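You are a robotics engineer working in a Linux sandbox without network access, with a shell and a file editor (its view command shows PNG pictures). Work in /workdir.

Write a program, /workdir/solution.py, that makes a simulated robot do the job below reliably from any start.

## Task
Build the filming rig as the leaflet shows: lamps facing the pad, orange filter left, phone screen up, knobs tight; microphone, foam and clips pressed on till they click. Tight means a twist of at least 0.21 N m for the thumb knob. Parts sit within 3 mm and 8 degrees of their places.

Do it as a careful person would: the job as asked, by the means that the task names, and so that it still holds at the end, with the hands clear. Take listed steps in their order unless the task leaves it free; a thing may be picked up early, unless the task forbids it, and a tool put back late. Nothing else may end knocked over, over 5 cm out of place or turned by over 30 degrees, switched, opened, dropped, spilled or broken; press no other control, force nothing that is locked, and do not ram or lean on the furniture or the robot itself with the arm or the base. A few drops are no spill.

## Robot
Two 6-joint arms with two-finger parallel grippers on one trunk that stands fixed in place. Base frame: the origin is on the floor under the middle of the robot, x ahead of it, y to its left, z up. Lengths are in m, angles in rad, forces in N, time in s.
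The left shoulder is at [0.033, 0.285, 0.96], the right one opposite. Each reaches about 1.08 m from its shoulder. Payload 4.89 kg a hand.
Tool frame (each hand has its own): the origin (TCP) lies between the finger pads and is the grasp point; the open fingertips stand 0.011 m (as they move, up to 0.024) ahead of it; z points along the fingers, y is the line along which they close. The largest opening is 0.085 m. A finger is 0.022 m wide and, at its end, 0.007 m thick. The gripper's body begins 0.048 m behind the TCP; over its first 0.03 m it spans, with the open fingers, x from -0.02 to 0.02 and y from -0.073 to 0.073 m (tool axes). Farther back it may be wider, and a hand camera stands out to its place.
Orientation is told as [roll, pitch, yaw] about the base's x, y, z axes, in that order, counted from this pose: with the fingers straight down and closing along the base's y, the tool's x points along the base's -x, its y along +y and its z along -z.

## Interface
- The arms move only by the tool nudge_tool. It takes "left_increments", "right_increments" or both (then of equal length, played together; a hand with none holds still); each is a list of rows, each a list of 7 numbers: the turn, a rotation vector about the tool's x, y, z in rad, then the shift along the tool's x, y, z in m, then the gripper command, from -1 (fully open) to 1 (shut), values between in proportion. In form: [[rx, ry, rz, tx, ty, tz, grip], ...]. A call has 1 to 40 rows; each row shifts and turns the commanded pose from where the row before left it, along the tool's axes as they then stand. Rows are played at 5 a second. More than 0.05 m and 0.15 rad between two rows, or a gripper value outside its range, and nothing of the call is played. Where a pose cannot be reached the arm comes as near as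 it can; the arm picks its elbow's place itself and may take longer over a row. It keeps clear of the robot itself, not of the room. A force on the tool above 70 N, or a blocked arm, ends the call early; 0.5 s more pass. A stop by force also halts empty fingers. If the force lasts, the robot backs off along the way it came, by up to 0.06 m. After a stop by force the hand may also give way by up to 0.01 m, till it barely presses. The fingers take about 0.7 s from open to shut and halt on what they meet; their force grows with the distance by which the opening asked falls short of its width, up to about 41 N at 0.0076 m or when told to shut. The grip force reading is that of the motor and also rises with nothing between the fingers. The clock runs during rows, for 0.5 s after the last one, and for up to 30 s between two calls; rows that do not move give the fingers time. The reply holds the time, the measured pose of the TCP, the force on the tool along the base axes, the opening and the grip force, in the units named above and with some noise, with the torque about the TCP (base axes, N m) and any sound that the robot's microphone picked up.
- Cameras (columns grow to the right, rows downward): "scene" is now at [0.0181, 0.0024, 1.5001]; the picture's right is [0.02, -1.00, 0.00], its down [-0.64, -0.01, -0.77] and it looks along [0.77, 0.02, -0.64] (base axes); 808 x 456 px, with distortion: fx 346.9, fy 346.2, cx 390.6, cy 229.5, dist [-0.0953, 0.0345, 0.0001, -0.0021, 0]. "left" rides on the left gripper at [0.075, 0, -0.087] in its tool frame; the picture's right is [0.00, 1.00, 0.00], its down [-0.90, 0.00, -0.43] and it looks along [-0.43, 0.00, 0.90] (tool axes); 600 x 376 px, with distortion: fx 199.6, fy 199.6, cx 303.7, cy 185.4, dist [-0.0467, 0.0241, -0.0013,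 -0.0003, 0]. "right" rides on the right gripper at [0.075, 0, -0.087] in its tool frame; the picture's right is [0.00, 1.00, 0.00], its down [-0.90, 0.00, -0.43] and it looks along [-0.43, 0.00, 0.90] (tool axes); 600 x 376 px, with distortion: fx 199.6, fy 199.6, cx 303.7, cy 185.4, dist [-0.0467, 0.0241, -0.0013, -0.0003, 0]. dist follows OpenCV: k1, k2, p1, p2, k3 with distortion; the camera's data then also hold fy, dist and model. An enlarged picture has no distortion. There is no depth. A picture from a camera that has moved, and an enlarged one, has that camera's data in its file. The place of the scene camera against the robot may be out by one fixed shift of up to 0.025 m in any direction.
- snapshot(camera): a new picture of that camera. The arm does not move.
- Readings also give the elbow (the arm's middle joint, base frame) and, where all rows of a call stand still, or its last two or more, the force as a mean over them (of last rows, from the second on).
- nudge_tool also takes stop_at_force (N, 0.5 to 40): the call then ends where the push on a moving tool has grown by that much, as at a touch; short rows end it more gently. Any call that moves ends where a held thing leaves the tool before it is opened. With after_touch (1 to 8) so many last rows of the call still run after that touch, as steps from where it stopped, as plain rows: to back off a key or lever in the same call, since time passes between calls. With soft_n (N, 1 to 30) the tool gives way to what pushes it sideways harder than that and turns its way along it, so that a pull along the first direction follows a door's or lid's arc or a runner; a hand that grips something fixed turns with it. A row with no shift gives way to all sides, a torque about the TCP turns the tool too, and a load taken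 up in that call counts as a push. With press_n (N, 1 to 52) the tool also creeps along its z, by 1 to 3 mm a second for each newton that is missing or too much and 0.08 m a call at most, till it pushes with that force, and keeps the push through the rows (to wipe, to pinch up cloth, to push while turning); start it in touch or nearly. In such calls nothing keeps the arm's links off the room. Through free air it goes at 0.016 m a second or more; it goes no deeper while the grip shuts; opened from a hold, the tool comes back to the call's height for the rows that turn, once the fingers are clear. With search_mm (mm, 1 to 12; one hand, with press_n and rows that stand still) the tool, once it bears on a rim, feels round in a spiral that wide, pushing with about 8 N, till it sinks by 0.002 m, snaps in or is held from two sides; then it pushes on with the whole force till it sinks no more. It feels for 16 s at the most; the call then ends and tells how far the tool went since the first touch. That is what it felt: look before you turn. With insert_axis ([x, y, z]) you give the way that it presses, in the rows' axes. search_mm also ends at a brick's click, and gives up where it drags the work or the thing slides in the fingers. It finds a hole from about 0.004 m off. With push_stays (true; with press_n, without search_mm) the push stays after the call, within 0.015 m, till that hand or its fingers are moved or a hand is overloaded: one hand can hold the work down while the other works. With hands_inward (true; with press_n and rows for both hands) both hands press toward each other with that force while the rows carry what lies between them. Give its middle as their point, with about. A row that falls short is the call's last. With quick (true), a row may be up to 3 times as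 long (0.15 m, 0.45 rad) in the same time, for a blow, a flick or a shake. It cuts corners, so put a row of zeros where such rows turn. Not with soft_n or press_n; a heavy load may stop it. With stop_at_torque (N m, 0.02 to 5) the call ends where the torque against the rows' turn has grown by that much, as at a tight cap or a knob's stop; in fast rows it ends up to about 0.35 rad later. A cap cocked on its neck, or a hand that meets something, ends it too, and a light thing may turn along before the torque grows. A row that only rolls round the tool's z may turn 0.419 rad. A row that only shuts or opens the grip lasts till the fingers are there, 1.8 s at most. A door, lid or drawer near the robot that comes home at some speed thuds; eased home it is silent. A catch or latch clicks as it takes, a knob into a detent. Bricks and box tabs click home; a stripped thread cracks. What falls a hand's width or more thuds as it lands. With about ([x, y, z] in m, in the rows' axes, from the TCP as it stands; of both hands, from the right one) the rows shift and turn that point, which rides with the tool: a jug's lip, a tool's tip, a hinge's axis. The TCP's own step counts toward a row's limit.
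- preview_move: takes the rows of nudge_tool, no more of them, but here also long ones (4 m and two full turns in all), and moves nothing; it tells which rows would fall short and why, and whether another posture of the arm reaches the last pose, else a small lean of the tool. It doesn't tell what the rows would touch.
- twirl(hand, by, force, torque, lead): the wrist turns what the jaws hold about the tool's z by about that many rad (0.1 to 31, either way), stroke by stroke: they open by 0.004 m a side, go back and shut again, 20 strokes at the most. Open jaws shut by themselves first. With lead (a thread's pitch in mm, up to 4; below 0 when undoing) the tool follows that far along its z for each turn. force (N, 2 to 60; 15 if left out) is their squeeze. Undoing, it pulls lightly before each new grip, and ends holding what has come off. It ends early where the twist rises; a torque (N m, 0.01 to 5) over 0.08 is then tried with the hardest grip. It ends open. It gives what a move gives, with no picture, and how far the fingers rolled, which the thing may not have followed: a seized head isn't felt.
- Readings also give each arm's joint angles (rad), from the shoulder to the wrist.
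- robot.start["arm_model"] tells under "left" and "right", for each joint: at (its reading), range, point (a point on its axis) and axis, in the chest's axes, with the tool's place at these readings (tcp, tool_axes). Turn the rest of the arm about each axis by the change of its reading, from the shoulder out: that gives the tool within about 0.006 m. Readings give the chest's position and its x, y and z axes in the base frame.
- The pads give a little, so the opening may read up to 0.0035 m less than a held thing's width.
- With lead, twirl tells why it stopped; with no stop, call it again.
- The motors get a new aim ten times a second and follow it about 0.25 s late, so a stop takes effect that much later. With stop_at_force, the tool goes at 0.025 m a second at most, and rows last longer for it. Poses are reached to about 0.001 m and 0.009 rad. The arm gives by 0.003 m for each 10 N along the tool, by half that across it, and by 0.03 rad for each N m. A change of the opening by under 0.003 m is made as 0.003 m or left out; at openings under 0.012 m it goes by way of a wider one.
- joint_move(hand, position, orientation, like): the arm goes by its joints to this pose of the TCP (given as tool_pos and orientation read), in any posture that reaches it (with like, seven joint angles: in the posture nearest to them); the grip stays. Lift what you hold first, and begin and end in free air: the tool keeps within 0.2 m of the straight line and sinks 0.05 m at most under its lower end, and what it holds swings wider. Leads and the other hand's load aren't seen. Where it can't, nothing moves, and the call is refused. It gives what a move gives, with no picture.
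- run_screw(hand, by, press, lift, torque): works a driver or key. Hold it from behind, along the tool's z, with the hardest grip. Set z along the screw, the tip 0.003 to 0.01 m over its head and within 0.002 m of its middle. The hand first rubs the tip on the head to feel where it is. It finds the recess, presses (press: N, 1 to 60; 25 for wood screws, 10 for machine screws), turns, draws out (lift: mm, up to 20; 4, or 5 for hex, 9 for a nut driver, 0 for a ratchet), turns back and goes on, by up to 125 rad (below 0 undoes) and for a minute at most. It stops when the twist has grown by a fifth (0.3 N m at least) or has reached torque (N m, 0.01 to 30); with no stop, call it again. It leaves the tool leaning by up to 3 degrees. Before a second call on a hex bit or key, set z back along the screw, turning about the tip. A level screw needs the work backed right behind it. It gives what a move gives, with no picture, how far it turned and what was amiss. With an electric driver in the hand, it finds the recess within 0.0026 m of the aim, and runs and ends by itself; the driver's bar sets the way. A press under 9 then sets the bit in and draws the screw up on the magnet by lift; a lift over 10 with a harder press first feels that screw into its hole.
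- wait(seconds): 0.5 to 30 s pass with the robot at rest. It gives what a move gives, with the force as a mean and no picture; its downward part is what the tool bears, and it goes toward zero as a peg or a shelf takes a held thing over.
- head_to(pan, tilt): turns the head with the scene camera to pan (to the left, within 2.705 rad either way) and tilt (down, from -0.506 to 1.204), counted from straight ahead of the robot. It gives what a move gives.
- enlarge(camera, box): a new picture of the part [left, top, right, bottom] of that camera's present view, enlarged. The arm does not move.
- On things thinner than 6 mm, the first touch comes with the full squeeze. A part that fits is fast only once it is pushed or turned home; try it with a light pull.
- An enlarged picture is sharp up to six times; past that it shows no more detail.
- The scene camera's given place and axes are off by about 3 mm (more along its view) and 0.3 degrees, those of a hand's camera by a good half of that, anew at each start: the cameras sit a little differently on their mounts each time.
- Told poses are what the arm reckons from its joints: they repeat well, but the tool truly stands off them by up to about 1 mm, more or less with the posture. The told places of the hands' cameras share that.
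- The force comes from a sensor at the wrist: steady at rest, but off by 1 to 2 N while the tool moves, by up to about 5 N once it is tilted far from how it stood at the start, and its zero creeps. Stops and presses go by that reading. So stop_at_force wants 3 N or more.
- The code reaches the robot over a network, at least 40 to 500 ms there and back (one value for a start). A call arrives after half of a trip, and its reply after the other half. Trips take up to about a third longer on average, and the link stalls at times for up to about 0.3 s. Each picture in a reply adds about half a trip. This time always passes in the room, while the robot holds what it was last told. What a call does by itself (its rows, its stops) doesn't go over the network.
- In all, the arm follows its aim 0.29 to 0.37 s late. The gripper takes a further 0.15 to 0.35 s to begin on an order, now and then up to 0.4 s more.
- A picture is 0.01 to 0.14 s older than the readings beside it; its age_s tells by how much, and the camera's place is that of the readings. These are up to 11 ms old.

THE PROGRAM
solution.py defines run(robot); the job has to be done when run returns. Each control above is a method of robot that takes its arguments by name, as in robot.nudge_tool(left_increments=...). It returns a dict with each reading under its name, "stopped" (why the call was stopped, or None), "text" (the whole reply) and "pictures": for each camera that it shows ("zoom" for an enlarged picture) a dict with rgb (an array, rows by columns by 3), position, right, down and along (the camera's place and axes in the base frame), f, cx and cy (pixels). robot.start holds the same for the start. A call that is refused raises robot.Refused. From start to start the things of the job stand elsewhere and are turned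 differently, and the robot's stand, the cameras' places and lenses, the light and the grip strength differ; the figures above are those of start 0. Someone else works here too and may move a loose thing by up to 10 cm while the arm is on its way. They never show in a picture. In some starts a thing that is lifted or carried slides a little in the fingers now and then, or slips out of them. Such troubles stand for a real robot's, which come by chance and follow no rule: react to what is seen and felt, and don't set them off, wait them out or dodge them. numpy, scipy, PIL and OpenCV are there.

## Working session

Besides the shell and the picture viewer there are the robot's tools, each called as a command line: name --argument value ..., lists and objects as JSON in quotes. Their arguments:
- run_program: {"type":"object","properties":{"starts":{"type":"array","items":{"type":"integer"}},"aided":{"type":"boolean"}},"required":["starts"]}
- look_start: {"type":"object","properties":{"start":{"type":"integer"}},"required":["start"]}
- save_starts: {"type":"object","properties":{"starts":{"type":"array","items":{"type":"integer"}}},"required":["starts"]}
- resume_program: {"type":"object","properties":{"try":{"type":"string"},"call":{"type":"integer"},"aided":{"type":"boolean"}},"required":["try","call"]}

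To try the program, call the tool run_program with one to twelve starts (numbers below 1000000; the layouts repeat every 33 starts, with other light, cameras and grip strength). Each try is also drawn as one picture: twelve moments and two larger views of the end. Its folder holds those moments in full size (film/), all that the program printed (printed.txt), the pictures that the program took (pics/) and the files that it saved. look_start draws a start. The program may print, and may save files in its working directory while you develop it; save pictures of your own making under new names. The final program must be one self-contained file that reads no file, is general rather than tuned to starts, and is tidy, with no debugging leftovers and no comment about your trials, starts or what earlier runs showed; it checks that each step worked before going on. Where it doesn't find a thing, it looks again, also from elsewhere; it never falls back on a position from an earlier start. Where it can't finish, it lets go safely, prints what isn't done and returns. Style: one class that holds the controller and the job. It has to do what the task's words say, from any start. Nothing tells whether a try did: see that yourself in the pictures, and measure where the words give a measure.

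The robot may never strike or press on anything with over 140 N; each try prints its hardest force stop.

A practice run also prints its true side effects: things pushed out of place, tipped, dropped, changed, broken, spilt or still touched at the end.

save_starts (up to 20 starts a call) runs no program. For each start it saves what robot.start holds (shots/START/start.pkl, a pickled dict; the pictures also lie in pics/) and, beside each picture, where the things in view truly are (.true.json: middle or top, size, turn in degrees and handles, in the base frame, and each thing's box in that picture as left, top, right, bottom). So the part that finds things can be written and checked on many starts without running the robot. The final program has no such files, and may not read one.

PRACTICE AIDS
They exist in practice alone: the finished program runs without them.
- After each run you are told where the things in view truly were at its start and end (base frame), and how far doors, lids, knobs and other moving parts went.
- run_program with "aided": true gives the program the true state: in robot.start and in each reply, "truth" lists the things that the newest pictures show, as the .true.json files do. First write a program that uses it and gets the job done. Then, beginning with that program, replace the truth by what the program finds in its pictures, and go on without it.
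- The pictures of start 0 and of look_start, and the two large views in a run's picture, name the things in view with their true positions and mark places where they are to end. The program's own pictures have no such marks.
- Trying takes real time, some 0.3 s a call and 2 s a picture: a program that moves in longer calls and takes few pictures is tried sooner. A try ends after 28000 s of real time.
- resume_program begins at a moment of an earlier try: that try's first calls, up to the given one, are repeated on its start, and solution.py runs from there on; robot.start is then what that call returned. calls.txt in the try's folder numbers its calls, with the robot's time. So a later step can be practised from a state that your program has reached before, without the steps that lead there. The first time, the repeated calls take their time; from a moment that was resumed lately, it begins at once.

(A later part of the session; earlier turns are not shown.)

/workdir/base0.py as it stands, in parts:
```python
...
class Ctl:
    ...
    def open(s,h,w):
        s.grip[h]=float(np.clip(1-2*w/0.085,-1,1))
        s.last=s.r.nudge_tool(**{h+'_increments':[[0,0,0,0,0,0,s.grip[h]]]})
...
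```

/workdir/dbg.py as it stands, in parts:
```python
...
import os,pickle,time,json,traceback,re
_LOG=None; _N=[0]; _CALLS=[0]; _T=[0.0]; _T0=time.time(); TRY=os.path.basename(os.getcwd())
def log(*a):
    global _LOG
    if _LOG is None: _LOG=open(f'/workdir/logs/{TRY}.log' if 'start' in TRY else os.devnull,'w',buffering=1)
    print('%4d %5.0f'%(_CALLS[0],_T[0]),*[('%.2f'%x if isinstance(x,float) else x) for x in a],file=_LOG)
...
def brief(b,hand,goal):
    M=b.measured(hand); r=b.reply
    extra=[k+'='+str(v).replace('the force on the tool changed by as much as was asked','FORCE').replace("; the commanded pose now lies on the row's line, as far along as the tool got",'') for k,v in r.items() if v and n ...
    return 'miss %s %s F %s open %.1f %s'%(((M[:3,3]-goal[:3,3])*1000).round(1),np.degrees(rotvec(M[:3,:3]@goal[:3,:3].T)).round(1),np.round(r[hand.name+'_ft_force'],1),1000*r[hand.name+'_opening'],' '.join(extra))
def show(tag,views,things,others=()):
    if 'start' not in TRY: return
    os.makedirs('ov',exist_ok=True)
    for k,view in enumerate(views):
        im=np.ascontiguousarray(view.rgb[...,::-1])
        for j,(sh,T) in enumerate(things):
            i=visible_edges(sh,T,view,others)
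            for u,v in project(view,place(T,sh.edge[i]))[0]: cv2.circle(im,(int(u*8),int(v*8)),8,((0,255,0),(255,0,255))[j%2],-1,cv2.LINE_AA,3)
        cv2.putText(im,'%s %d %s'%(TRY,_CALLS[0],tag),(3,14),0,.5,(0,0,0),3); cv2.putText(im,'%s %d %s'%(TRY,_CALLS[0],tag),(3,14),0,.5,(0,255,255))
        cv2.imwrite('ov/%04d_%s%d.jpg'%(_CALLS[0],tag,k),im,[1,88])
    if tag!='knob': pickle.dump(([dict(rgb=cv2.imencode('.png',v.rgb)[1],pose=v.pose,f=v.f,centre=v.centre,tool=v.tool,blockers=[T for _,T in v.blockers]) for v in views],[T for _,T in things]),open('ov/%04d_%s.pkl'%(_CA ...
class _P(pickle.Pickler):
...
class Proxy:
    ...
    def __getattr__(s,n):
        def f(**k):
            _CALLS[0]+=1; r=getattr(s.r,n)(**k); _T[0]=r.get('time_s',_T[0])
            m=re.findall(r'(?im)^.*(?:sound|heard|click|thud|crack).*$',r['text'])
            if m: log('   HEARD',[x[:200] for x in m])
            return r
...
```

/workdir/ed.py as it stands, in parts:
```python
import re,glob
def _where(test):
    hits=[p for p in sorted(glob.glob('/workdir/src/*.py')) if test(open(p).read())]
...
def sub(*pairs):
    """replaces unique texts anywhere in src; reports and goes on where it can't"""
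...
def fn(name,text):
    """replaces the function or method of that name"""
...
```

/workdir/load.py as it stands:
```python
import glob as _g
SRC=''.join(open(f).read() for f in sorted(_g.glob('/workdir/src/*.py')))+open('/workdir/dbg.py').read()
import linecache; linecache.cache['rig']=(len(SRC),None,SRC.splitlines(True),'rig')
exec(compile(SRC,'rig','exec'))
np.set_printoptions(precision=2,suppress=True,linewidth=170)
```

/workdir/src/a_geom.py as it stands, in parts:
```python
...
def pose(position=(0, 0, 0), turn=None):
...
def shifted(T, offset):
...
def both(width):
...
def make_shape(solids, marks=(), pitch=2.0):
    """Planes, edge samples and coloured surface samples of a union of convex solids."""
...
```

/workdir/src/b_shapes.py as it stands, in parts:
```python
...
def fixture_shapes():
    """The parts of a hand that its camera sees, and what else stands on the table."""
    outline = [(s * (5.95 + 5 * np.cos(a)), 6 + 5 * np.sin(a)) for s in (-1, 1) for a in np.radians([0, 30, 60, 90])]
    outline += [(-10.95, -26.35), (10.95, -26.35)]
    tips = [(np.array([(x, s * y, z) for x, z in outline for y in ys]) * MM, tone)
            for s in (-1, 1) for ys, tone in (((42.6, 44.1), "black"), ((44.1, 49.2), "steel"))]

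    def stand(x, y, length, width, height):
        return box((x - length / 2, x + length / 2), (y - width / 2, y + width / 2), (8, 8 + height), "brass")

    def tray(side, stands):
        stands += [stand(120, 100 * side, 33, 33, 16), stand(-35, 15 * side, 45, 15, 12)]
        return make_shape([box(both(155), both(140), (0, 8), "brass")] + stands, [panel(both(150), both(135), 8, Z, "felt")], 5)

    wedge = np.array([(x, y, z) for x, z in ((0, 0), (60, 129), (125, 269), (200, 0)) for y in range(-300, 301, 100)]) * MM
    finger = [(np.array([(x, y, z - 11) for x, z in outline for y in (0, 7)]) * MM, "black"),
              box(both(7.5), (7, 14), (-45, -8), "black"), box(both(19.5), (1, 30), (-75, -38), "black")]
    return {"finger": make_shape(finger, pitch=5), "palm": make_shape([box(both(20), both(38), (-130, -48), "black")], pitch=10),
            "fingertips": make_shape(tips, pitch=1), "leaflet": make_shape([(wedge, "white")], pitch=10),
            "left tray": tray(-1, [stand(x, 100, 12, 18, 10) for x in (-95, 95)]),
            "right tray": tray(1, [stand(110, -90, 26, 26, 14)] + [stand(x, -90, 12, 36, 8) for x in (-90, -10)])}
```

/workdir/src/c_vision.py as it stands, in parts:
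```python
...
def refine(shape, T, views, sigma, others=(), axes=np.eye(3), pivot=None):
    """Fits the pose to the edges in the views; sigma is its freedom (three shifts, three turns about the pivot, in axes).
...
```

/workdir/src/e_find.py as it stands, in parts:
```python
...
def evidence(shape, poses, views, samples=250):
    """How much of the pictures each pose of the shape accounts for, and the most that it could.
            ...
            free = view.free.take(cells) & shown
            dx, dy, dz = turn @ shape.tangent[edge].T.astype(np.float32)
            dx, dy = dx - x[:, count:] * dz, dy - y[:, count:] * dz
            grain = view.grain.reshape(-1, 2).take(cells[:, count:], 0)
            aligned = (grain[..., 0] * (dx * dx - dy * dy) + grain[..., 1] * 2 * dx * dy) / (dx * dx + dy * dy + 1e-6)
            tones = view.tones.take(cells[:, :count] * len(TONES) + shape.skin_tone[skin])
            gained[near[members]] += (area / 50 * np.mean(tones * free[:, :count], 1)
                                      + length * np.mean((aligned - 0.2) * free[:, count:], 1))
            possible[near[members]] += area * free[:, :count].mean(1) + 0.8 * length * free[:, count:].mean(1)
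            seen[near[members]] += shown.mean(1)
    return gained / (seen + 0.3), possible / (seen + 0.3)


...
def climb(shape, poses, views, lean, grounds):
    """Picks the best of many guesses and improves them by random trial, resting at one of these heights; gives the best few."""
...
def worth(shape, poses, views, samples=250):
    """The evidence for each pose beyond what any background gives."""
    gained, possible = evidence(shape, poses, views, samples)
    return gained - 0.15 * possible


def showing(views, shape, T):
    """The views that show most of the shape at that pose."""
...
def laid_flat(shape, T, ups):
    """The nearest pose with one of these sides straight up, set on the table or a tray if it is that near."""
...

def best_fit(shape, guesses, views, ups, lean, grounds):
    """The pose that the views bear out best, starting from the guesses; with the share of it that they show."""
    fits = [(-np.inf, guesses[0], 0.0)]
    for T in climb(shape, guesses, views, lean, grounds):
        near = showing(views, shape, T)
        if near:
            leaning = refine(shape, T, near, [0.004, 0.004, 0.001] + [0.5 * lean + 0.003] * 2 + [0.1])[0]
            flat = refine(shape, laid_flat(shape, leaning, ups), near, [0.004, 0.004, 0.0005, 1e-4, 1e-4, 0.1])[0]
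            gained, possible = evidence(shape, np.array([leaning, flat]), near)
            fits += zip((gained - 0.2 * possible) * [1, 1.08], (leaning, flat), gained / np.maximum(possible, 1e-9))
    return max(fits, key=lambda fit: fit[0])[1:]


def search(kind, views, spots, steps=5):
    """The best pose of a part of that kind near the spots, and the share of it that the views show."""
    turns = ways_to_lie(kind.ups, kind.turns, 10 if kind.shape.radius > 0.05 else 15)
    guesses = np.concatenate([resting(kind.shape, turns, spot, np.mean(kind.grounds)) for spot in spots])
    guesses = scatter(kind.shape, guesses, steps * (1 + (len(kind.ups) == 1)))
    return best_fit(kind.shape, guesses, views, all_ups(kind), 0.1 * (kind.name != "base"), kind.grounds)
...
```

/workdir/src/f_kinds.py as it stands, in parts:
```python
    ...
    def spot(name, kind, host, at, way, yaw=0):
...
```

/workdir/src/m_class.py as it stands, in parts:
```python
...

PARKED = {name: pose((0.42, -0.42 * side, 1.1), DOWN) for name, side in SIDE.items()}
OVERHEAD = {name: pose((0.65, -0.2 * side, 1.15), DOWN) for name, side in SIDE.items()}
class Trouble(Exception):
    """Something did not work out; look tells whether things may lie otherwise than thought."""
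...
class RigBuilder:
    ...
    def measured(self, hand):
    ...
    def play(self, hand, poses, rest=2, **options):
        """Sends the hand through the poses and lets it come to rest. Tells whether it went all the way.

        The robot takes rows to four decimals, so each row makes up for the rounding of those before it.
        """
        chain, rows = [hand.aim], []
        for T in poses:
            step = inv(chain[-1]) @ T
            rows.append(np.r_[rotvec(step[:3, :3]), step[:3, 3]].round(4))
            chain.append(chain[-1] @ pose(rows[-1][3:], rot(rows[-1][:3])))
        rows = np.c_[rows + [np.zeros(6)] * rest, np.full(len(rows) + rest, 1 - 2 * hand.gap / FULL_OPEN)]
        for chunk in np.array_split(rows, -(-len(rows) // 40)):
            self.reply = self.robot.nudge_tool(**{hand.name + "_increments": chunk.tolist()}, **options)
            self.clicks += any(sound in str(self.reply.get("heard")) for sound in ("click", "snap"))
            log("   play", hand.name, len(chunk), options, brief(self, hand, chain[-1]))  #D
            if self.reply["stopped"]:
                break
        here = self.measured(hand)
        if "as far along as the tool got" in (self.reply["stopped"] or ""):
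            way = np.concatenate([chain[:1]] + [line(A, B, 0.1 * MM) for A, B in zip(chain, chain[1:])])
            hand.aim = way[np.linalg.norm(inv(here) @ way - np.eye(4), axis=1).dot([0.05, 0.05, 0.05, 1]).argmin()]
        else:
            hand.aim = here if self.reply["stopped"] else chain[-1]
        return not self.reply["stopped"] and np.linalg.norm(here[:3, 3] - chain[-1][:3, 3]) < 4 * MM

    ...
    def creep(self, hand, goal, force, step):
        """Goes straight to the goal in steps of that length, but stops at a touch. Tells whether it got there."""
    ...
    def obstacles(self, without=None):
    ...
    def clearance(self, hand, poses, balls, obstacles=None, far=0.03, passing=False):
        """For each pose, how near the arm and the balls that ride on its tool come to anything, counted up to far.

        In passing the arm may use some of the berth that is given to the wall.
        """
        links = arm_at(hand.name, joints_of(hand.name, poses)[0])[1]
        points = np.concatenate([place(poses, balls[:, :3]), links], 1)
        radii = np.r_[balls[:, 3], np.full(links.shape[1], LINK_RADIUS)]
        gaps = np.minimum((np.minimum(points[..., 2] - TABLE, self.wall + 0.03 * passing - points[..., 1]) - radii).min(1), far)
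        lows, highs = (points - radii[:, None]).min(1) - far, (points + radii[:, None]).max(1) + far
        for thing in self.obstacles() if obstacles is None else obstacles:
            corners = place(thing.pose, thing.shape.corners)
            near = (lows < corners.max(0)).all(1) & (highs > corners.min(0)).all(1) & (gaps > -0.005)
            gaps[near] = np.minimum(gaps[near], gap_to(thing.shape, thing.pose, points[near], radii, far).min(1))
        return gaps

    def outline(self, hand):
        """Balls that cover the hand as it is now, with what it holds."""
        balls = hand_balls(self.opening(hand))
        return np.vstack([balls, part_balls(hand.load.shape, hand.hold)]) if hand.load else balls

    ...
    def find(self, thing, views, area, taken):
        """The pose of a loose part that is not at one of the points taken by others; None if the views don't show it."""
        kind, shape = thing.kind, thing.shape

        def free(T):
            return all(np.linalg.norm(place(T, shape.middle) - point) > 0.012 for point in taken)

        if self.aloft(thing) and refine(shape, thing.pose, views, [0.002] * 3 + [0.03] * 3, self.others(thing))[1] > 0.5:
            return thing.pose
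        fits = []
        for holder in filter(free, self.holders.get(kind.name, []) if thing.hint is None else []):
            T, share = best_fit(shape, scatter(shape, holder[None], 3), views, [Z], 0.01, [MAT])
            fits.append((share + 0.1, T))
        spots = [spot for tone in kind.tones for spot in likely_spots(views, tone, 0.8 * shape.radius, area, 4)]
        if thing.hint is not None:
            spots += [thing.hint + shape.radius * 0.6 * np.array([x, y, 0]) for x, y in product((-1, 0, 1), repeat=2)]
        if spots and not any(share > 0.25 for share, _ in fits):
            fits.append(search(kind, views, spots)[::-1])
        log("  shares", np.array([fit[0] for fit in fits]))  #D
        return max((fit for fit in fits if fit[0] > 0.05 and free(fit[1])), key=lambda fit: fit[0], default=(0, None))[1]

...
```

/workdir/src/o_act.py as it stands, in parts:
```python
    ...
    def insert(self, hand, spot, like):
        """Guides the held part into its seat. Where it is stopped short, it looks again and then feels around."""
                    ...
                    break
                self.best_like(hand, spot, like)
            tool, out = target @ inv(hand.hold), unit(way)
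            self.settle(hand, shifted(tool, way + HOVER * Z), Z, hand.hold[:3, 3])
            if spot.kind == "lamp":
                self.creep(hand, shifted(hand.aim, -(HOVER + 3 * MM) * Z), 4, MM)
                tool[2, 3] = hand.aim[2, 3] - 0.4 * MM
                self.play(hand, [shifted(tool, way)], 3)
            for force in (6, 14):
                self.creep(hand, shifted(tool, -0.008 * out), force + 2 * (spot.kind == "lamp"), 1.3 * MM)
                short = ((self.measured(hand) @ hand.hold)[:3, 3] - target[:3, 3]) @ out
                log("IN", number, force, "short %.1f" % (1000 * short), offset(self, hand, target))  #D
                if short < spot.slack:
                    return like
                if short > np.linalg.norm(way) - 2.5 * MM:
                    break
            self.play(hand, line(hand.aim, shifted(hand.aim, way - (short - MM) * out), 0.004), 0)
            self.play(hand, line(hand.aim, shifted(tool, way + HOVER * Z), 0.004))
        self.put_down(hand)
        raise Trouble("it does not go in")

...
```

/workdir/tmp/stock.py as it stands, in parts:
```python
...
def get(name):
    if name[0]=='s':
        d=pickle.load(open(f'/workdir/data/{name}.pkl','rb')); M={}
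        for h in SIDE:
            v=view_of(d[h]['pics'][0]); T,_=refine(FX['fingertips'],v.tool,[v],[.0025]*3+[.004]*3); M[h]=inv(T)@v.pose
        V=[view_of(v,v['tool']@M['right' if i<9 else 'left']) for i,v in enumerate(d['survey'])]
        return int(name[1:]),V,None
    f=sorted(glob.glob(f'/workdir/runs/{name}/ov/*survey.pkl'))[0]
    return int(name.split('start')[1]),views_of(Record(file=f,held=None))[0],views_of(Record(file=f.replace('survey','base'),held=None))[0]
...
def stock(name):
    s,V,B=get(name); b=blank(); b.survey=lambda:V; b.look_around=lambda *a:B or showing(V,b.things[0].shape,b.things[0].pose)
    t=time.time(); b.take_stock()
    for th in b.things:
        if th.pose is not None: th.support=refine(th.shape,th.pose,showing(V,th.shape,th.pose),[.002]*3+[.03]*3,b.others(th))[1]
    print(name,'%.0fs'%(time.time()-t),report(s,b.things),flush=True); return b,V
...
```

```bash
cd /workdir && cat > tmp/e.py <<'EOF'
import sys; sys.path.insert(0,'/workdir')
from ed import *
sub('''area * free[:, :count].mean(1) + 0.8 * length * free[:, count:].mean(1)''','''area * shown[:, :count].mean(1) + 0.8 * length * shown[:, count:].mean(1)''',
'return gained - 0.15 * possible','return gained - 0.1 * possible')
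fn('best_fit','''
def best_fit(shape, guesses, views, ups, lean, grounds):
    """The pose that the views bear out best, starting from the guesses; with its merit."""
    fits = [(guesses[0], 0.0)]
    for T in climb(shape, guesses, views, lean, grounds):
        near = showing(views, shape, T)
        leaning, support = refine(shape, T, near, [0.002, 0.002, 0.001] + [0.5 * lean + 0.003] * 2 + [0.05])
        fits.append((leaning, merit(shape, leaning, near, support)))
        flat, support = refine(shape, laid_flat(shape, leaning, ups), near, [0.002, 0.002, 0.0005, 1e-4, 1e-4, 0.05])
        fits.append((flat, 1.1 * merit(shape, flat, near, support)))
    return max(fits, key=lambda fit: fit[1])


def merit(shape, T, views, support):
    """How well a fitted pose does by both tones and sharp edges, from 0 to 1."""
    gained, possible = evidence(shape, T[None], views)
    return np.clip(gained[0] / max(possible[0], 1e-9) + 0.1, 0, 1) ** 0.5 * support
''')
sub('''            fits.append((share + 0.1, T))''','''            fits.append((share + 0.1, T))
            log("  holder %.2f" % share)  #D''','''not any(share > 0.25 for share, _ in fits)''','''not any(share > 0.5 for share, _ in fits)''',
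'''if fit[0] > 0.05 and free''','''if fit[0] > 0.2 and free''')
EOF
python tmp/e.py; cd tmp; sed -i 's/^    t=time.time(); b.take_stock()/    L=[]; load.log=lambda *a:L.append(a)\n    t=time.time(); b.take_stock(); sh=[a[1] for a in L if a[0]=="  shares"]; print("   ",*["%s%s"%(th.kind.name[:3],np.round(x,2)) for th,x in zip(b.things[1:],sh) if not len(x) or max(x)<.6])/' stock.py; export OMP_NUM_THREADS=1; (python stock.py 020_start0 020_start1 020_start2 020_start3 020_start7 020_start26 s0 s26 s4 > a.txt &  python stock.py s7 s10 s11 s19 s21 s23 s29 s13 s15 > b.txt; wait); cat a.txt b.txt
```

```text
    ora[0.52] blu[0.53] upr[0.47 0.56] upr[0.47] lam[0.55] lam[0.49] kno[0.58]
020_start0 36s upright 0.67 [!! e7 tilt 0/0 dy 0], clip ?(883 -200 0.96), clip 0.72 [!! e6 tilt 180/148 dy 0], knob ?(815 -125 0.92)
    ora[0.47 0.  ] blu[0.51] lam[0.46] lam[0.45] kno[0.54]
020_start1 32s clip ?(881 -173 0.87), knob ?(805 -188 0.71)
    ora[0.5] blu[0.58] lam[0.47] kno[0.5]
020_start2 27s clip ?(666 -107 0.85), knob ?(766 -130 0.68)
    ora[0.34] blu[0.52] upr[0.25]
020_start3 25s orange filter 0.70 [!! e11 tilt 0/0 dy 0], upright 0.37 [!! e38 tilt 0/0 dy 0], clip ?(638 -331 0.86), knob ?(725 -191 0.82)
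    ora[0.54] blu[0.49 0.4 ]
020_start7 26s clip ?(865 -236 0.90), knob ?(728 -169 0.87)
    lam[0.53]
020_start26 33s clip ?(820 -175 0.88), knob ?(869 -52 0.92)
    lam[0.57]
s0 27s clip ?(883 -199 0.96), clip 0.72 [!! e4 tilt 175/148 dy -1], knob ?(815 -125 0.86)
    ora[0.49 0.35]
s26 27s clip ?(820 -174 0.90), knob ?(869 -53 0.91)
    ora[0.54] blu[0.46 0.33] cli[0.52] bat[0.54] lam[0.36]
s4 28s clip ?(732 -145 0.65), knob ?(830 -140 0.95)
    ora[0.54] blu[0.55]
s7 32s clip ?(865 -236 0.87), knob ?(728 -169 0.88)
    ora[0.54] blu[0.59]
s10 27s clip ?(842 -190 0.98), knob ?(794 -150 0.88)
    ora[0.45 0.19] blu[0.49 0.4 ] upr[0.59] lam[0.49]
s11 32s bridge 0.78 [!! e3 tilt 180/10 dy -0], clip ?(829 -187 0.95), knob ?(715 -113 0.65)
    blu[0.55]
s19 22s clip ?(895 -194 0.97), knob ?(818 -21 0.93)
    ora[0.53] blu[0.57] bat[0.58] kno[0.57] kno[0.51]
s21 24s clip ?(796 -303 0.80), knob ?(717 -277 0.73)
    ora[0.49 0.13] blu[0.52] lam[0.52] kno[0.51]
s23 25s clip ?(824 -202 0.80), knob ?(761 -137 0.64)
    ora[0.4  0.01] blu[0.5] lam[0.46] kno[0.49]
s29 25s bridge 0.76 [!! e7 tilt 180/10 dy -0], clip ?(675 -112 0.82), foam 0.94 [!! e13 tilt 21/157 dy 0], knob ?(803 -105 0.70)
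    ora[0.57] blu[0.45 0.36] upr[0.6] bat[0.53] lam[0.53] kno[0.59] kno[0.53]
s13 29s orange filter 0.79 [!! e7 tilt 0/0 dy 0], clip 0.88 [!! e8 tilt 0/0 dy -0], clip ?(628 -356 0.82), knob ?(770 -281 0.68)
    ora[0.56] lam[0.6]
s15 29s clip ?(847 -78 0.98), knob ?(761 -60 0.94)
```

```bash
cd /workdir && cat > tmp/e.py <<'EOF'
import sys; sys.path.insert(0,'/workdir')
from ed import *
sub('''            if self.reply["stopped"]:
                break
        here = self.measured(hand)
        if "as far along as the tool got" in (self.reply["stopped"] or ""):''','''            stop = self.reply["stopped"] or ("out of reach" if "out of reach" in self.reply["text"] else "")
            if stop:
                break
        here = self.measured(hand)
        if "as far along as the tool got" in stop:''',
'''            hand.aim = here if self.reply["stopped"] else chain[-1]
        return not self.reply["stopped"] and np.linalg.norm(here[:3, 3] - chain[-1][:3, 3]) < 4 * MM''',
'''            hand.aim = here if stop or "press_n" in options else chain[-1]
        if "left the tool" in stop and hand.load and len(poses):
            raise Trouble("it slipped in the fingers")
        return not stop and np.linalg.norm(here[:3, 3] - chain[-1][:3, 3]) < 4 * MM''',
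'''        for thing in self.obstacles() if obstacles is None else obstacles:''',
'''        for thing in [self.idle_arm(hand)] + (self.obstacles() if obstacles is None else obstacles):''',
'''    def outline(self, hand):''','''    def idle_arm(self, hand):
        """The room that the other arm takes up while it waits."""
        return Record(shape=self.models["arm"], pose=shifted(PARKED[hand.name], -2 * PARKED[hand.name][1, 3] * Y))

    def outline(self, hand):''',
'''            "fingertips": make_shape(tips, pitch=1),''','''            "arm": make_shape([box((-110, 400), both(110), (-450, 40), "black")], pitch=50),
            "fingertips": make_shape(tips, pitch=1),''',
'''pose((0.42, -0.42 * side, 1.1), DOWN)''','''pose((0.4, -0.45 * side, 1.16), DOWN)''',
'''            for force in (6, 14):
                self.creep(hand, shifted(tool, -0.008 * out), force + 2 * (spot.kind == "lamp"), 1.3 * MM)
''','''            for force in (6, 14):
                if force == 6:
                    self.creep(hand, shifted(tool, -0.008 * out), force + 2 * (spot.kind == "lamp"), 1.3 * MM)
                else:
                    self.play(hand, [], 1, press_n=10, search_mm=3, insert_axis=(-out @ hand.aim[:3, :3]).tolist())
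                    log("SEARCH", [l for l in self.reply["text"].splitlines() if not l.startswith(("left_", "right_", "chest", "head"))])  #D
''',
'''                if short > np.linalg.norm(way) - 2.5 * MM:
                    break
''','',
)
sub('''                    self.play(hand, [], 1, press_n=10''','''                    self.play(hand, [], 1, press_n=10''')
s=open('/workdir/dbg.py').read()
s=s.replace("""            if m: log""","""            if 'truth' in r and n=='enlarge': _TRUTH.append([t for t in r['truth']]); del _TRUTH[:-20]
            if m: log""").replace("_LOG=None;","_TRUTH=[]; _LOG=None;")
s=s.replace("""    if tag!='knob': pickle""","""    if _TRUTH: json.dump(_TRUTH[-len(views)-2*(tag=='survey'):],open('ov/%04d_%s.json'%(_CALLS[0],tag),'w'))
    if tag!='knob': pickle""").replace("'pictures','time_s')","'pictures','time_s','truth')")
open('/workdir/dbg.py','w').write(s)
EOF
python tmp/e.py; ls runs/020_start3/ck runs/020_start7/ck runs/020_start26/ck runs/020_start2/ck | tr '\n' ' '; echo; for s in 3 7 26 2; do grep checkpoint logs/020_start$s.log | head -7 | awk '{printf "%s:%s ",$1,$5}'; echo; done; echo '{"3":["020_start3",38],"7":["020_start7",39],"2":["020_start2",38]}' > resume.json; echo "orange filter" > stopat; OMP_NUM_THREADS=1 python -c "import load"
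```

```text
runs/020_start2/ck: 0.pkl 107.pkl 154.pkl 182.pkl 211.pkl 250.pkl 278.pkl 302.pkl 338.pkl 366.pkl 38.pkl 396.pkl 461.pkl 494.pkl 525.pkl 592.pkl 597.pkl 659.pkl 733.pkl 748.pkl 808.pkl 842.pkl 877.pkl  runs/020_start26/ck: 0.pkl 1011.pkl 1053.pkl 151.pkl 241.pkl 273.pkl 316.pkl 38.pkl 45.pkl 455.pkl 482.pkl 486.pkl 595.pkl 602.pkl 688.pkl 729.pkl 733.pkl 783.pkl 823.pkl 863.pkl 88.pkl 926.pkl 931.pkl 971.pkl  runs/020_start3/ck: 0.pkl 172.pkl 249.pkl 281.pkl 310.pkl 361.pkl 370.pkl 371.pkl 372.pkl 373.pkl 374.pkl 375.pkl 376.pkl 379.pkl 38.pkl 91.pkl  runs/020_start7/ck: 0.pkl 148.pkl 180.pkl 207.pkl 235.pkl 259.pkl 291.pkl 323.pkl 348.pkl 383.pkl 39.pkl 432.pkl 445.pkl 483.pkl 524.pkl 566.pkl 608.pkl 645.pkl 681.pkl 724.pkl 93.pkl 
0:base 38:pad 91:microphone 172:foam 249:lamp 281:lamp 310:battery 
0:base 39:pad 93:microphone 148:foam 180:lamp 207:lamp 235:battery 
0:base 38:pad 45:pad 88:pad 151:microphone 241:foam 273:foam 
0:base 38:pad 107:microphone 154:foam 182:lamp 211:lamp 250:battery 
```

```bash
cd /workdir && rm resume.json
```

```text
(no output)
```

run_program --starts '[3,7,0,26]' --aided true

```text
start 3: the program ran to its end; ended at 1614 s after 595 calls; force stops 0; side effects: none; picture: runs/021_start3/film.png
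truly, at the start (base frame, m): rig base middle [0.752, 0.018, 0.76], turned -12.0 degrees; linen stage pad middle [0.891, 0.298, 0.754], turned -87.0 degrees; shoe lamp middle [0.652, 0.191, 0.772], turned 136.0 degrees; lamp battery middle [0.614, 0.328, 0.745], turned -132.0 degrees; orange lamp filter middle [0.769, 0.279, 0.774], turned -89.0 degrees; rig upright middle [0.925, 0.197, 0.834], turned -89.0 degrees; shoe lamp middle [0.636, -0.18, 0.772], turned 136.0 degrees; lamp battery middle [0.668, -0.445, 0.759], turned 99.0 degrees; blue lamp filter middle [0.745, -0.28, 0.774], turned -90.0 degrees; rig upright middle [0.9, -0.195, 0.834], turned -90.0 degrees; phone bridge middle [0.764, 0.389, 0.761], turned -174.0 degrees; phone middle [0.73, -0.385, 0.76], turned 0.0 degrees; microphone middle [0.89, -0.385, 0.792], turned -90.0 degrees; foam windshield middle [0.895, -0.334, 0.765], turned 180.0 degrees; thumb knob middle [0.768, 0.165, 0.757], turned -10.0 degrees; phone clip middle [0.845, 0.2, 0.757], turned 1.0 degrees
truly, at the end (base frame, m): rig base middle [0.753, 0.019, 0.76], turned -11.0 degrees; linen stage pad middle [0.751, 0.009, 0.756], turned 168.0 degrees; shoe lamp middle [0.66, -0.013, 0.774], turned -11.0 degrees; lamp battery middle [0.614, 0.328, 0.745], turned -132.0 degrees; orange lamp filter middle [0.769, 0.279, 0.774], turned -89.0 degrees; rig upright middle [0.925, 0.197, 0.834], turned -89.0 degrees; shoe lamp middle [0.827, -0.048, 0.774], turned 169.0 degrees; lamp battery middle [0.833, -0.05, 0.794], turned 169.0 degrees; blue lamp filter middle [0.745, -0.28, 0.774], turned -90.0 degrees; rig upright middle [0.9, -0.195, 0.834], turned -90.0 degrees; phone bridge middle [0.764, 0.389, 0.761], turned -174.0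 degrees; phone middle [0.73, -0.385, 0.76], turned 0.0 degrees; microphone middle [0.819, 0.071, 0.794], turned -149.0 degrees; foam windshield middle [0.819, 0.071, 0.837], turned 146.0 degrees; thumb knob middle [0.768, 0.165, 0.757], turned -10.0 degrees; phone clip middle [0.845, 0.2, 0.757], turned 1.0 degrees
Not done, as no free way for the arm: left battery, orange filter, blue filter, left upright, right upright, bridge, left knob, right knob, phone, left clip, right clip.

start 7: the program ran to its end; ended at 561 s after 238 calls; force stops 0; side effects: none; picture: runs/021_start7/film.png
truly, at the start (base frame, m): rig base middle [0.781, -0.012, 0.76], turned -169.0 degrees; linen stage pad middle [0.869, 0.326, 0.754], turned -91.0 degrees; shoe lamp middle [0.61, 0.166, 0.76], turned 128.0 degrees; lamp battery middle [0.729, 0.147, 0.753], turned -176.0 degrees; orange lamp filter middle [0.756, 0.314, 0.774], turned -87.0 degrees; rig upright middle [0.915, 0.236, 0.834], turned -87.0 degrees; shoe lamp middle [0.587, -0.224, 0.756], turned 18.0 degrees; lamp battery middle [0.851, -0.459, 0.745], turned 95.0 degrees; blue lamp filter middle [0.745, -0.28, 0.774], turned -90.0 degrees; rig upright middle [0.9, -0.195, 0.834], turned -90.0 degrees; phone bridge middle [0.864, 0.425, 0.754], turned -4.0 degrees; phone middle [0.73, -0.385, 0.76], turned 0.0 degrees; microphone middle [0.89, -0.385, 0.792], turned -90.0 degrees; foam windshield middle [0.881, -0.335, 0.765], turned -29.0 degrees; thumb knob middle [0.665, 0.262, 0.757], turned 150.0 degrees; phone clip middle [0.788, 0.224, 0.757], turned -133.0 degrees
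truly, at the end (base frame, m): rig base middle [0.781, -0.012, 0.76], turned -169.0 degrees; linen stage pad middle [0.78, -0.001, 0.756], turned 11.0 degrees; shoe lamp middle [0.855, 0.053, 0.774], turned -169.0 degrees; lamp battery middle [0.862, 0.055, 0.794], turned 11.0 degrees; orange lamp filter middle [0.756, 0.314, 0.774], turned -87.0 degrees; rig upright middle [0.915, 0.236, 0.834], turned -87.0 degrees; shoe lamp middle [0.689, 0.021, 0.774], turned 11.0 degrees; lamp battery middle [0.683, 0.02, 0.794], turned -170.0 degrees; blue lamp filter middle [0.745, -0.28, 0.774], turned -90.0 degrees; rig upright middle [0.9, -0.195, 0.834], turned -90.0 degrees; phone bridge middle [0.864, 0.425, 0.754], turned -4.0 degrees; phone middle [0.73, -0.385, 0.76], turned 0.0 degrees; microphone middle [0.74, -0.085, 0.794], turned 103.0 degrees; foam windshield middle [0.74, -0.085, 0.837], turned 146.0 degrees; thumb knob middle [0.665, 0.262, 0.757], turned 150.0 degrees; phone clip middle [0.788, 0.224, 0.757], turned -133.0 degrees

start 0: the program ran to its end; ended at 1162 s after 451 calls; force stops 0; side effects: rig foam is still touched; picture: runs/021_start0/film.png
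truly, at the start (base frame, m): rig base middle [0.824, 0.054, 0.76], turned -90.0 degrees; linen stage pad middle [0.934, 0.349, 0.754], turned -3.0 degrees; shoe lamp middle [0.675, 0.228, 0.772], turned 144.0 degrees; lamp battery middle [0.69, 0.316, 0.767], turned 59.0 degrees; orange lamp filter middle [0.795, 0.348, 0.774], turned -91.0 degrees; rig upright middle [0.949, 0.261, 0.834], turned -91.0 degrees; shoe lamp middle [0.722, -0.174, 0.772], turned 73.0 degrees; lamp battery middle [0.844, -0.424, 0.745], turned 82.0 degrees; blue lamp filter middle [0.795, -0.23, 0.774], turned -90.0 degrees; rig upright middle [0.95, -0.145, 0.834], turned -90.0 degrees; phone bridge middle [0.831, 0.462, 0.764], turned -1.0 degrees; phone middle [0.78, -0.335, 0.76], turned 0.0 degrees; microphone middle [0.94, -0.335, 0.792], turned -90.0 degrees; foam windshield middle [0.94, -0.245, 0.765], turned -90.0 degrees; thumb knob middle [0.748, 0.266, 0.757], turned -173.0 degrees; phone clip middle [0.811, 0.206, 0.752], turned 79.0 degrees
truly, at the end (base frame, m): rig base middle [0.824, 0.054, 0.76], turned -90.0 degrees; linen stage pad middle [0.815, 0.054, 0.756], turned 90.0 degrees; shoe lamp middle [0.675, 0.228, 0.772], turned 144.0 degrees; lamp battery middle [0.69, 0.316, 0.767], turned 59.0 degrees; orange lamp filter middle [0.795, 0.348, 0.774], turned -91.0 degrees; rig upright middle [0.949, 0.261, 0.834], turned -91.0 degrees; shoe lamp middle [0.722, -0.174, 0.772], turned 73.0 degrees; lamp battery middle [0.844, -0.424, 0.745], turned 82.0 degrees; blue lamp filter middle [0.795, -0.23, 0.774], turned -90.0 degrees; rig upright middle [0.95, -0.145, 0.834], turned -90.0 degrees; phone bridge middle [0.831, 0.462, 0.764], turned -1.0 degrees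; phone middle [0.78, -0.335, 0.76], turned 0.0 degrees; microphone middle [0.888, -0.001, 0.794], turned 24.0 degrees; foam windshield middle [0.398, -0.45, 1.138], turned 136.0 degrees; thumb knob middle [0.748, 0.266, 0.757], turned -173.0 degrees; phone clip middle [0.811, 0.206, 0.752], turned 79.0 degrees
Not done, as its part can't be found: foam, left lamp, right lamp, left battery, right battery, orange filter, blue filter, left upright, right upright, bridge, left knob, right knob, phone, left clip, right clip.

start 26: the program ran to its end; ended at 782 s after 277 calls; force stops 0; side effects: none; picture: runs/021_start26/film.png
truly, at the start (base frame, m): rig base middle [0.911, 0.163, 0.76], turned -86.0 degrees; linen stage pad middle [0.968, 0.467, 0.754], turned -88.0 degrees; shoe lamp middle [0.753, 0.417, 0.772], turned 49.0 degrees; lamp battery middle [0.787, 0.29, 0.745], turned 5.0 degrees; orange lamp filter middle [0.845, 0.45, 0.774], turned -90.0 degrees; rig upright middle [1.0, 0.365, 0.834], turned -90.0 degrees; shoe lamp middle [0.782, -0.08, 0.772], turned -141.0 degrees; lamp battery middle [0.693, -0.173, 0.745], turned -5.0 degrees; blue lamp filter middle [0.845, -0.13, 0.774], turned -90.0 degrees; rig upright middle [1.0, -0.045, 0.834], turned -90.0 degrees; phone bridge middle [0.948, 0.578, 0.754], turned -34.0 degrees; phone middle [0.83, -0.235, 0.76], turned 0.0 degrees; microphone middle [0.99, -0.235, 0.792], turned -90.0 degrees; foam windshield middle [0.952, -0.324, 0.755], turned -11.0 degrees; thumb knob middle [0.865, 0.396, 0.757], turned 111.0 degrees; phone clip middle [0.951, 0.399, 0.757], turned -91.0 degrees
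truly, at the end (base frame, m): rig base middle [0.911, 0.163, 0.76], turned -86.0 degrees; linen stage pad middle [0.901, 0.162, 0.756], turned -86.0 degrees; shoe lamp middle [0.855, 0.243, 0.774], turned -86.0 degrees; lamp battery middle [0.855, 0.249, 0.794], turned -85.0 degrees; orange lamp filter middle [0.845, 0.45, 0.774], turned -90.0 degrees; rig upright middle [1.0, 0.365, 0.834], turned -90.0 degrees; shoe lamp middle [0.867, 0.074, 0.774], turned 93.0 degrees; lamp battery middle [0.868, 0.068, 0.794], turned 93.0 degrees; blue lamp filter middle [0.845, -0.13, 0.774], turned -90.0 degrees; rig upright middle [1.0, -0.045, 0.834], turned -90.0 degrees; phone bridge middle [0.948, 0.578, 0.754], turned -34.0 degrees; phone middle [0.83, -0.235, 0.76], turned 0.0 degrees; microphone middle [0.978, 0.113, 0.794], turned -29.0 degrees; foam windshield middle [0.978, 0.113, 0.837], turned 134.0 degrees; thumb knob middle [0.865, 0.396, 0.757], turned 111.0 degrees; phone clip middle [0.951, 0.399, 0.757], turned -91.0 degrees
```

```bash
cd /workdir; ls; cat stopat; wc -l src/*.py; python sm.py 021 170 40; grep SEARCH logs/021*
```

```text
__pycache__
base0.py
build.py
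caltest.py
data
dbg.py
dev.py
devsolution.py
ed.py
findtest.py
lg.sh
load.py
logs
measure.py
mont.py
padfit.py
pics
plantest.py
runs
shots
showfit.py
sm.py
solution.py
src
src_bak_017
src_bak_019
src_bak_020
start0
stopat
tmp
tones.py
tri.py
util.py
orange filter
   192 src/a_geom.py
    88 src/b_shapes.py
   200 src/c_vision.py
   125 src/d_arm.py
   226 src/e_find.py
   151 src/f_kinds.py
   393 src/m_class.py
    74 src/n_plan.py
   434 src/o_act.py
  1883 total
logs/021_start0.log: 180   466 SEARCH ['time_s: 465.8', "right joints allow a turn about the tool's z of: [0.873, -5.061]", 'the right tool went since the first touch: [0.0006, 0.0001, -0.0121]', 'stopped in row 1 (right hand): it sank and bears again, or is held from two sides; the commanded pose is now the measured one']
logs/021_start26.log:  61   196 SEARCH ['time_s: 195.7', "left joints allow a turn about the tool's z of: [3.142, -2.793]", 'the left tool went since the first touch: [0.0021, 0.0005, -0.0013]']
logs/021_start26.log: 153   438 SEARCH ['time_s: 437.6', "left joints allow a turn about the tool's z of: [4.887, -1.222]", 'the left tool went since the first touch: [0.0199, 0.0024, -0.0007]', 'stopped in row 1 (left hand): it sank and bears again, or is held from two sides; the commanded pose is now the measured one']
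logs/021_start3.log:  59   180 SEARCH ['time_s: 179.5', "left joints allow a turn about the tool's z of: [1.571, -4.363]", 'the left tool went since the first touch: [-0.0017, -0.0005, -0.0047]', 'stopped in row 1 (left hand): it sank and bears again, or is held from two sides; the commanded pose is now the measured one']
logs/021_start3.log:  86   260 SEARCH ['time_s: 259.7', "right joints allow a turn about the tool's z of: [0.175, -5.934]", 'the right tool went since the first touch: [0.0013, -0.0007, -0.001]']
logs/021_start3.log: 161   473 SEARCH ['time_s: 473.3', "right joints allow a turn about the tool's z of: [0.698, -5.411]", 'the right tool went since the first touch: [0.0003, 0.0003, -0.0047]']
logs/021_start3.log: 176   516 SEARCH ['time_s: 515.8', "right joints allow a turn about the tool's z of: [0.698, -5.236]", 'the right tool went since the first touch: [-0.0011, -0.0014, -0.0023]']
logs/021_start3.log: 210   598 SEARCH ['time_s: 598.4', "right joints allow a turn about the tool's z of: [5.236, -0.698]", 'the right tool went since the first touch: [-0.0008, -0.001, -0.0155]', 'heard: snap', 'stopped in row 1 (right hand): it sank and bears again, or is held from two sides; the commanded pose is now the measured one']
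logs/021_start3.log: 269   760 SEARCH ['time_s: 760.5', "right joints allow a turn about the tool's z of: [5.585, -0.349]", 'the right tool went since the first touch: [0.0018, 0.0026, 0.0004]', 'stopped in row 1 (right hand): it sank and bears again, or is held from two sides; the commanded pose is now the measured one']
logs/021_start3.log: 296   819 SEARCH ['time_s: 819.3', "right joints allow a turn about the tool's z of: [4.014, -1.92]", 'the right tool went since the first touch: [-0.002, -0.0021, -0.0238]', 'stopped in row 1 (right hand): it sank and bears again, or is held from two sides; the commanded pose is now the measured one']
logs/021_start7.log:  68   191 SEARCH ['time_s: 190.8', "left joints allow a turn about the tool's z of: [5.061, -0.873]", 'the left tool went since the first touch: [-0.0012, 0.0005, -0.0046]', 'stopped in row 1 (left hand): it sank and bears again, or is held from two sides; the commanded pose is now the measured one']
logs/021_start7.log: 100   258 SEARCH ['time_s: 257.5', "right joints allow a turn about the tool's z of: [4.538, -1.571]", 'the right tool went since the first touch: [-0.0004, -0.0005, -0.0135]', 'heard: snap', 'stopped in row 1 (right hand): it sank and bears again, or is held from two sides; the commanded pose is now the measured one']
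logs/021_start7.log: 126   311 SEARCH ['time_s: 311.1', "right joints allow a turn about the tool's z of: [4.538, -1.571]", 'the right tool went since the first touch: [-0.0008, 0.0002, -0.0009]', 'heard: snap', 'stopped in row 1 (right hand): it sank and bears again, or is held from two sides; the commanded pose is now the measured one']Traceback (most recent call last):
  File "/workdir/sm.py", line 15, in <module>
    elif t.startswith('hold'): v=nums(t.split(' d [')[1]); bad=nums(t)[0]<.78 or max(map(abs,v[:3]))>1.5 or max(map(abs,v[3:6]))>2
                                      ~~~~~~~~~~~~~~~^^^
IndexError: list index out of range
```

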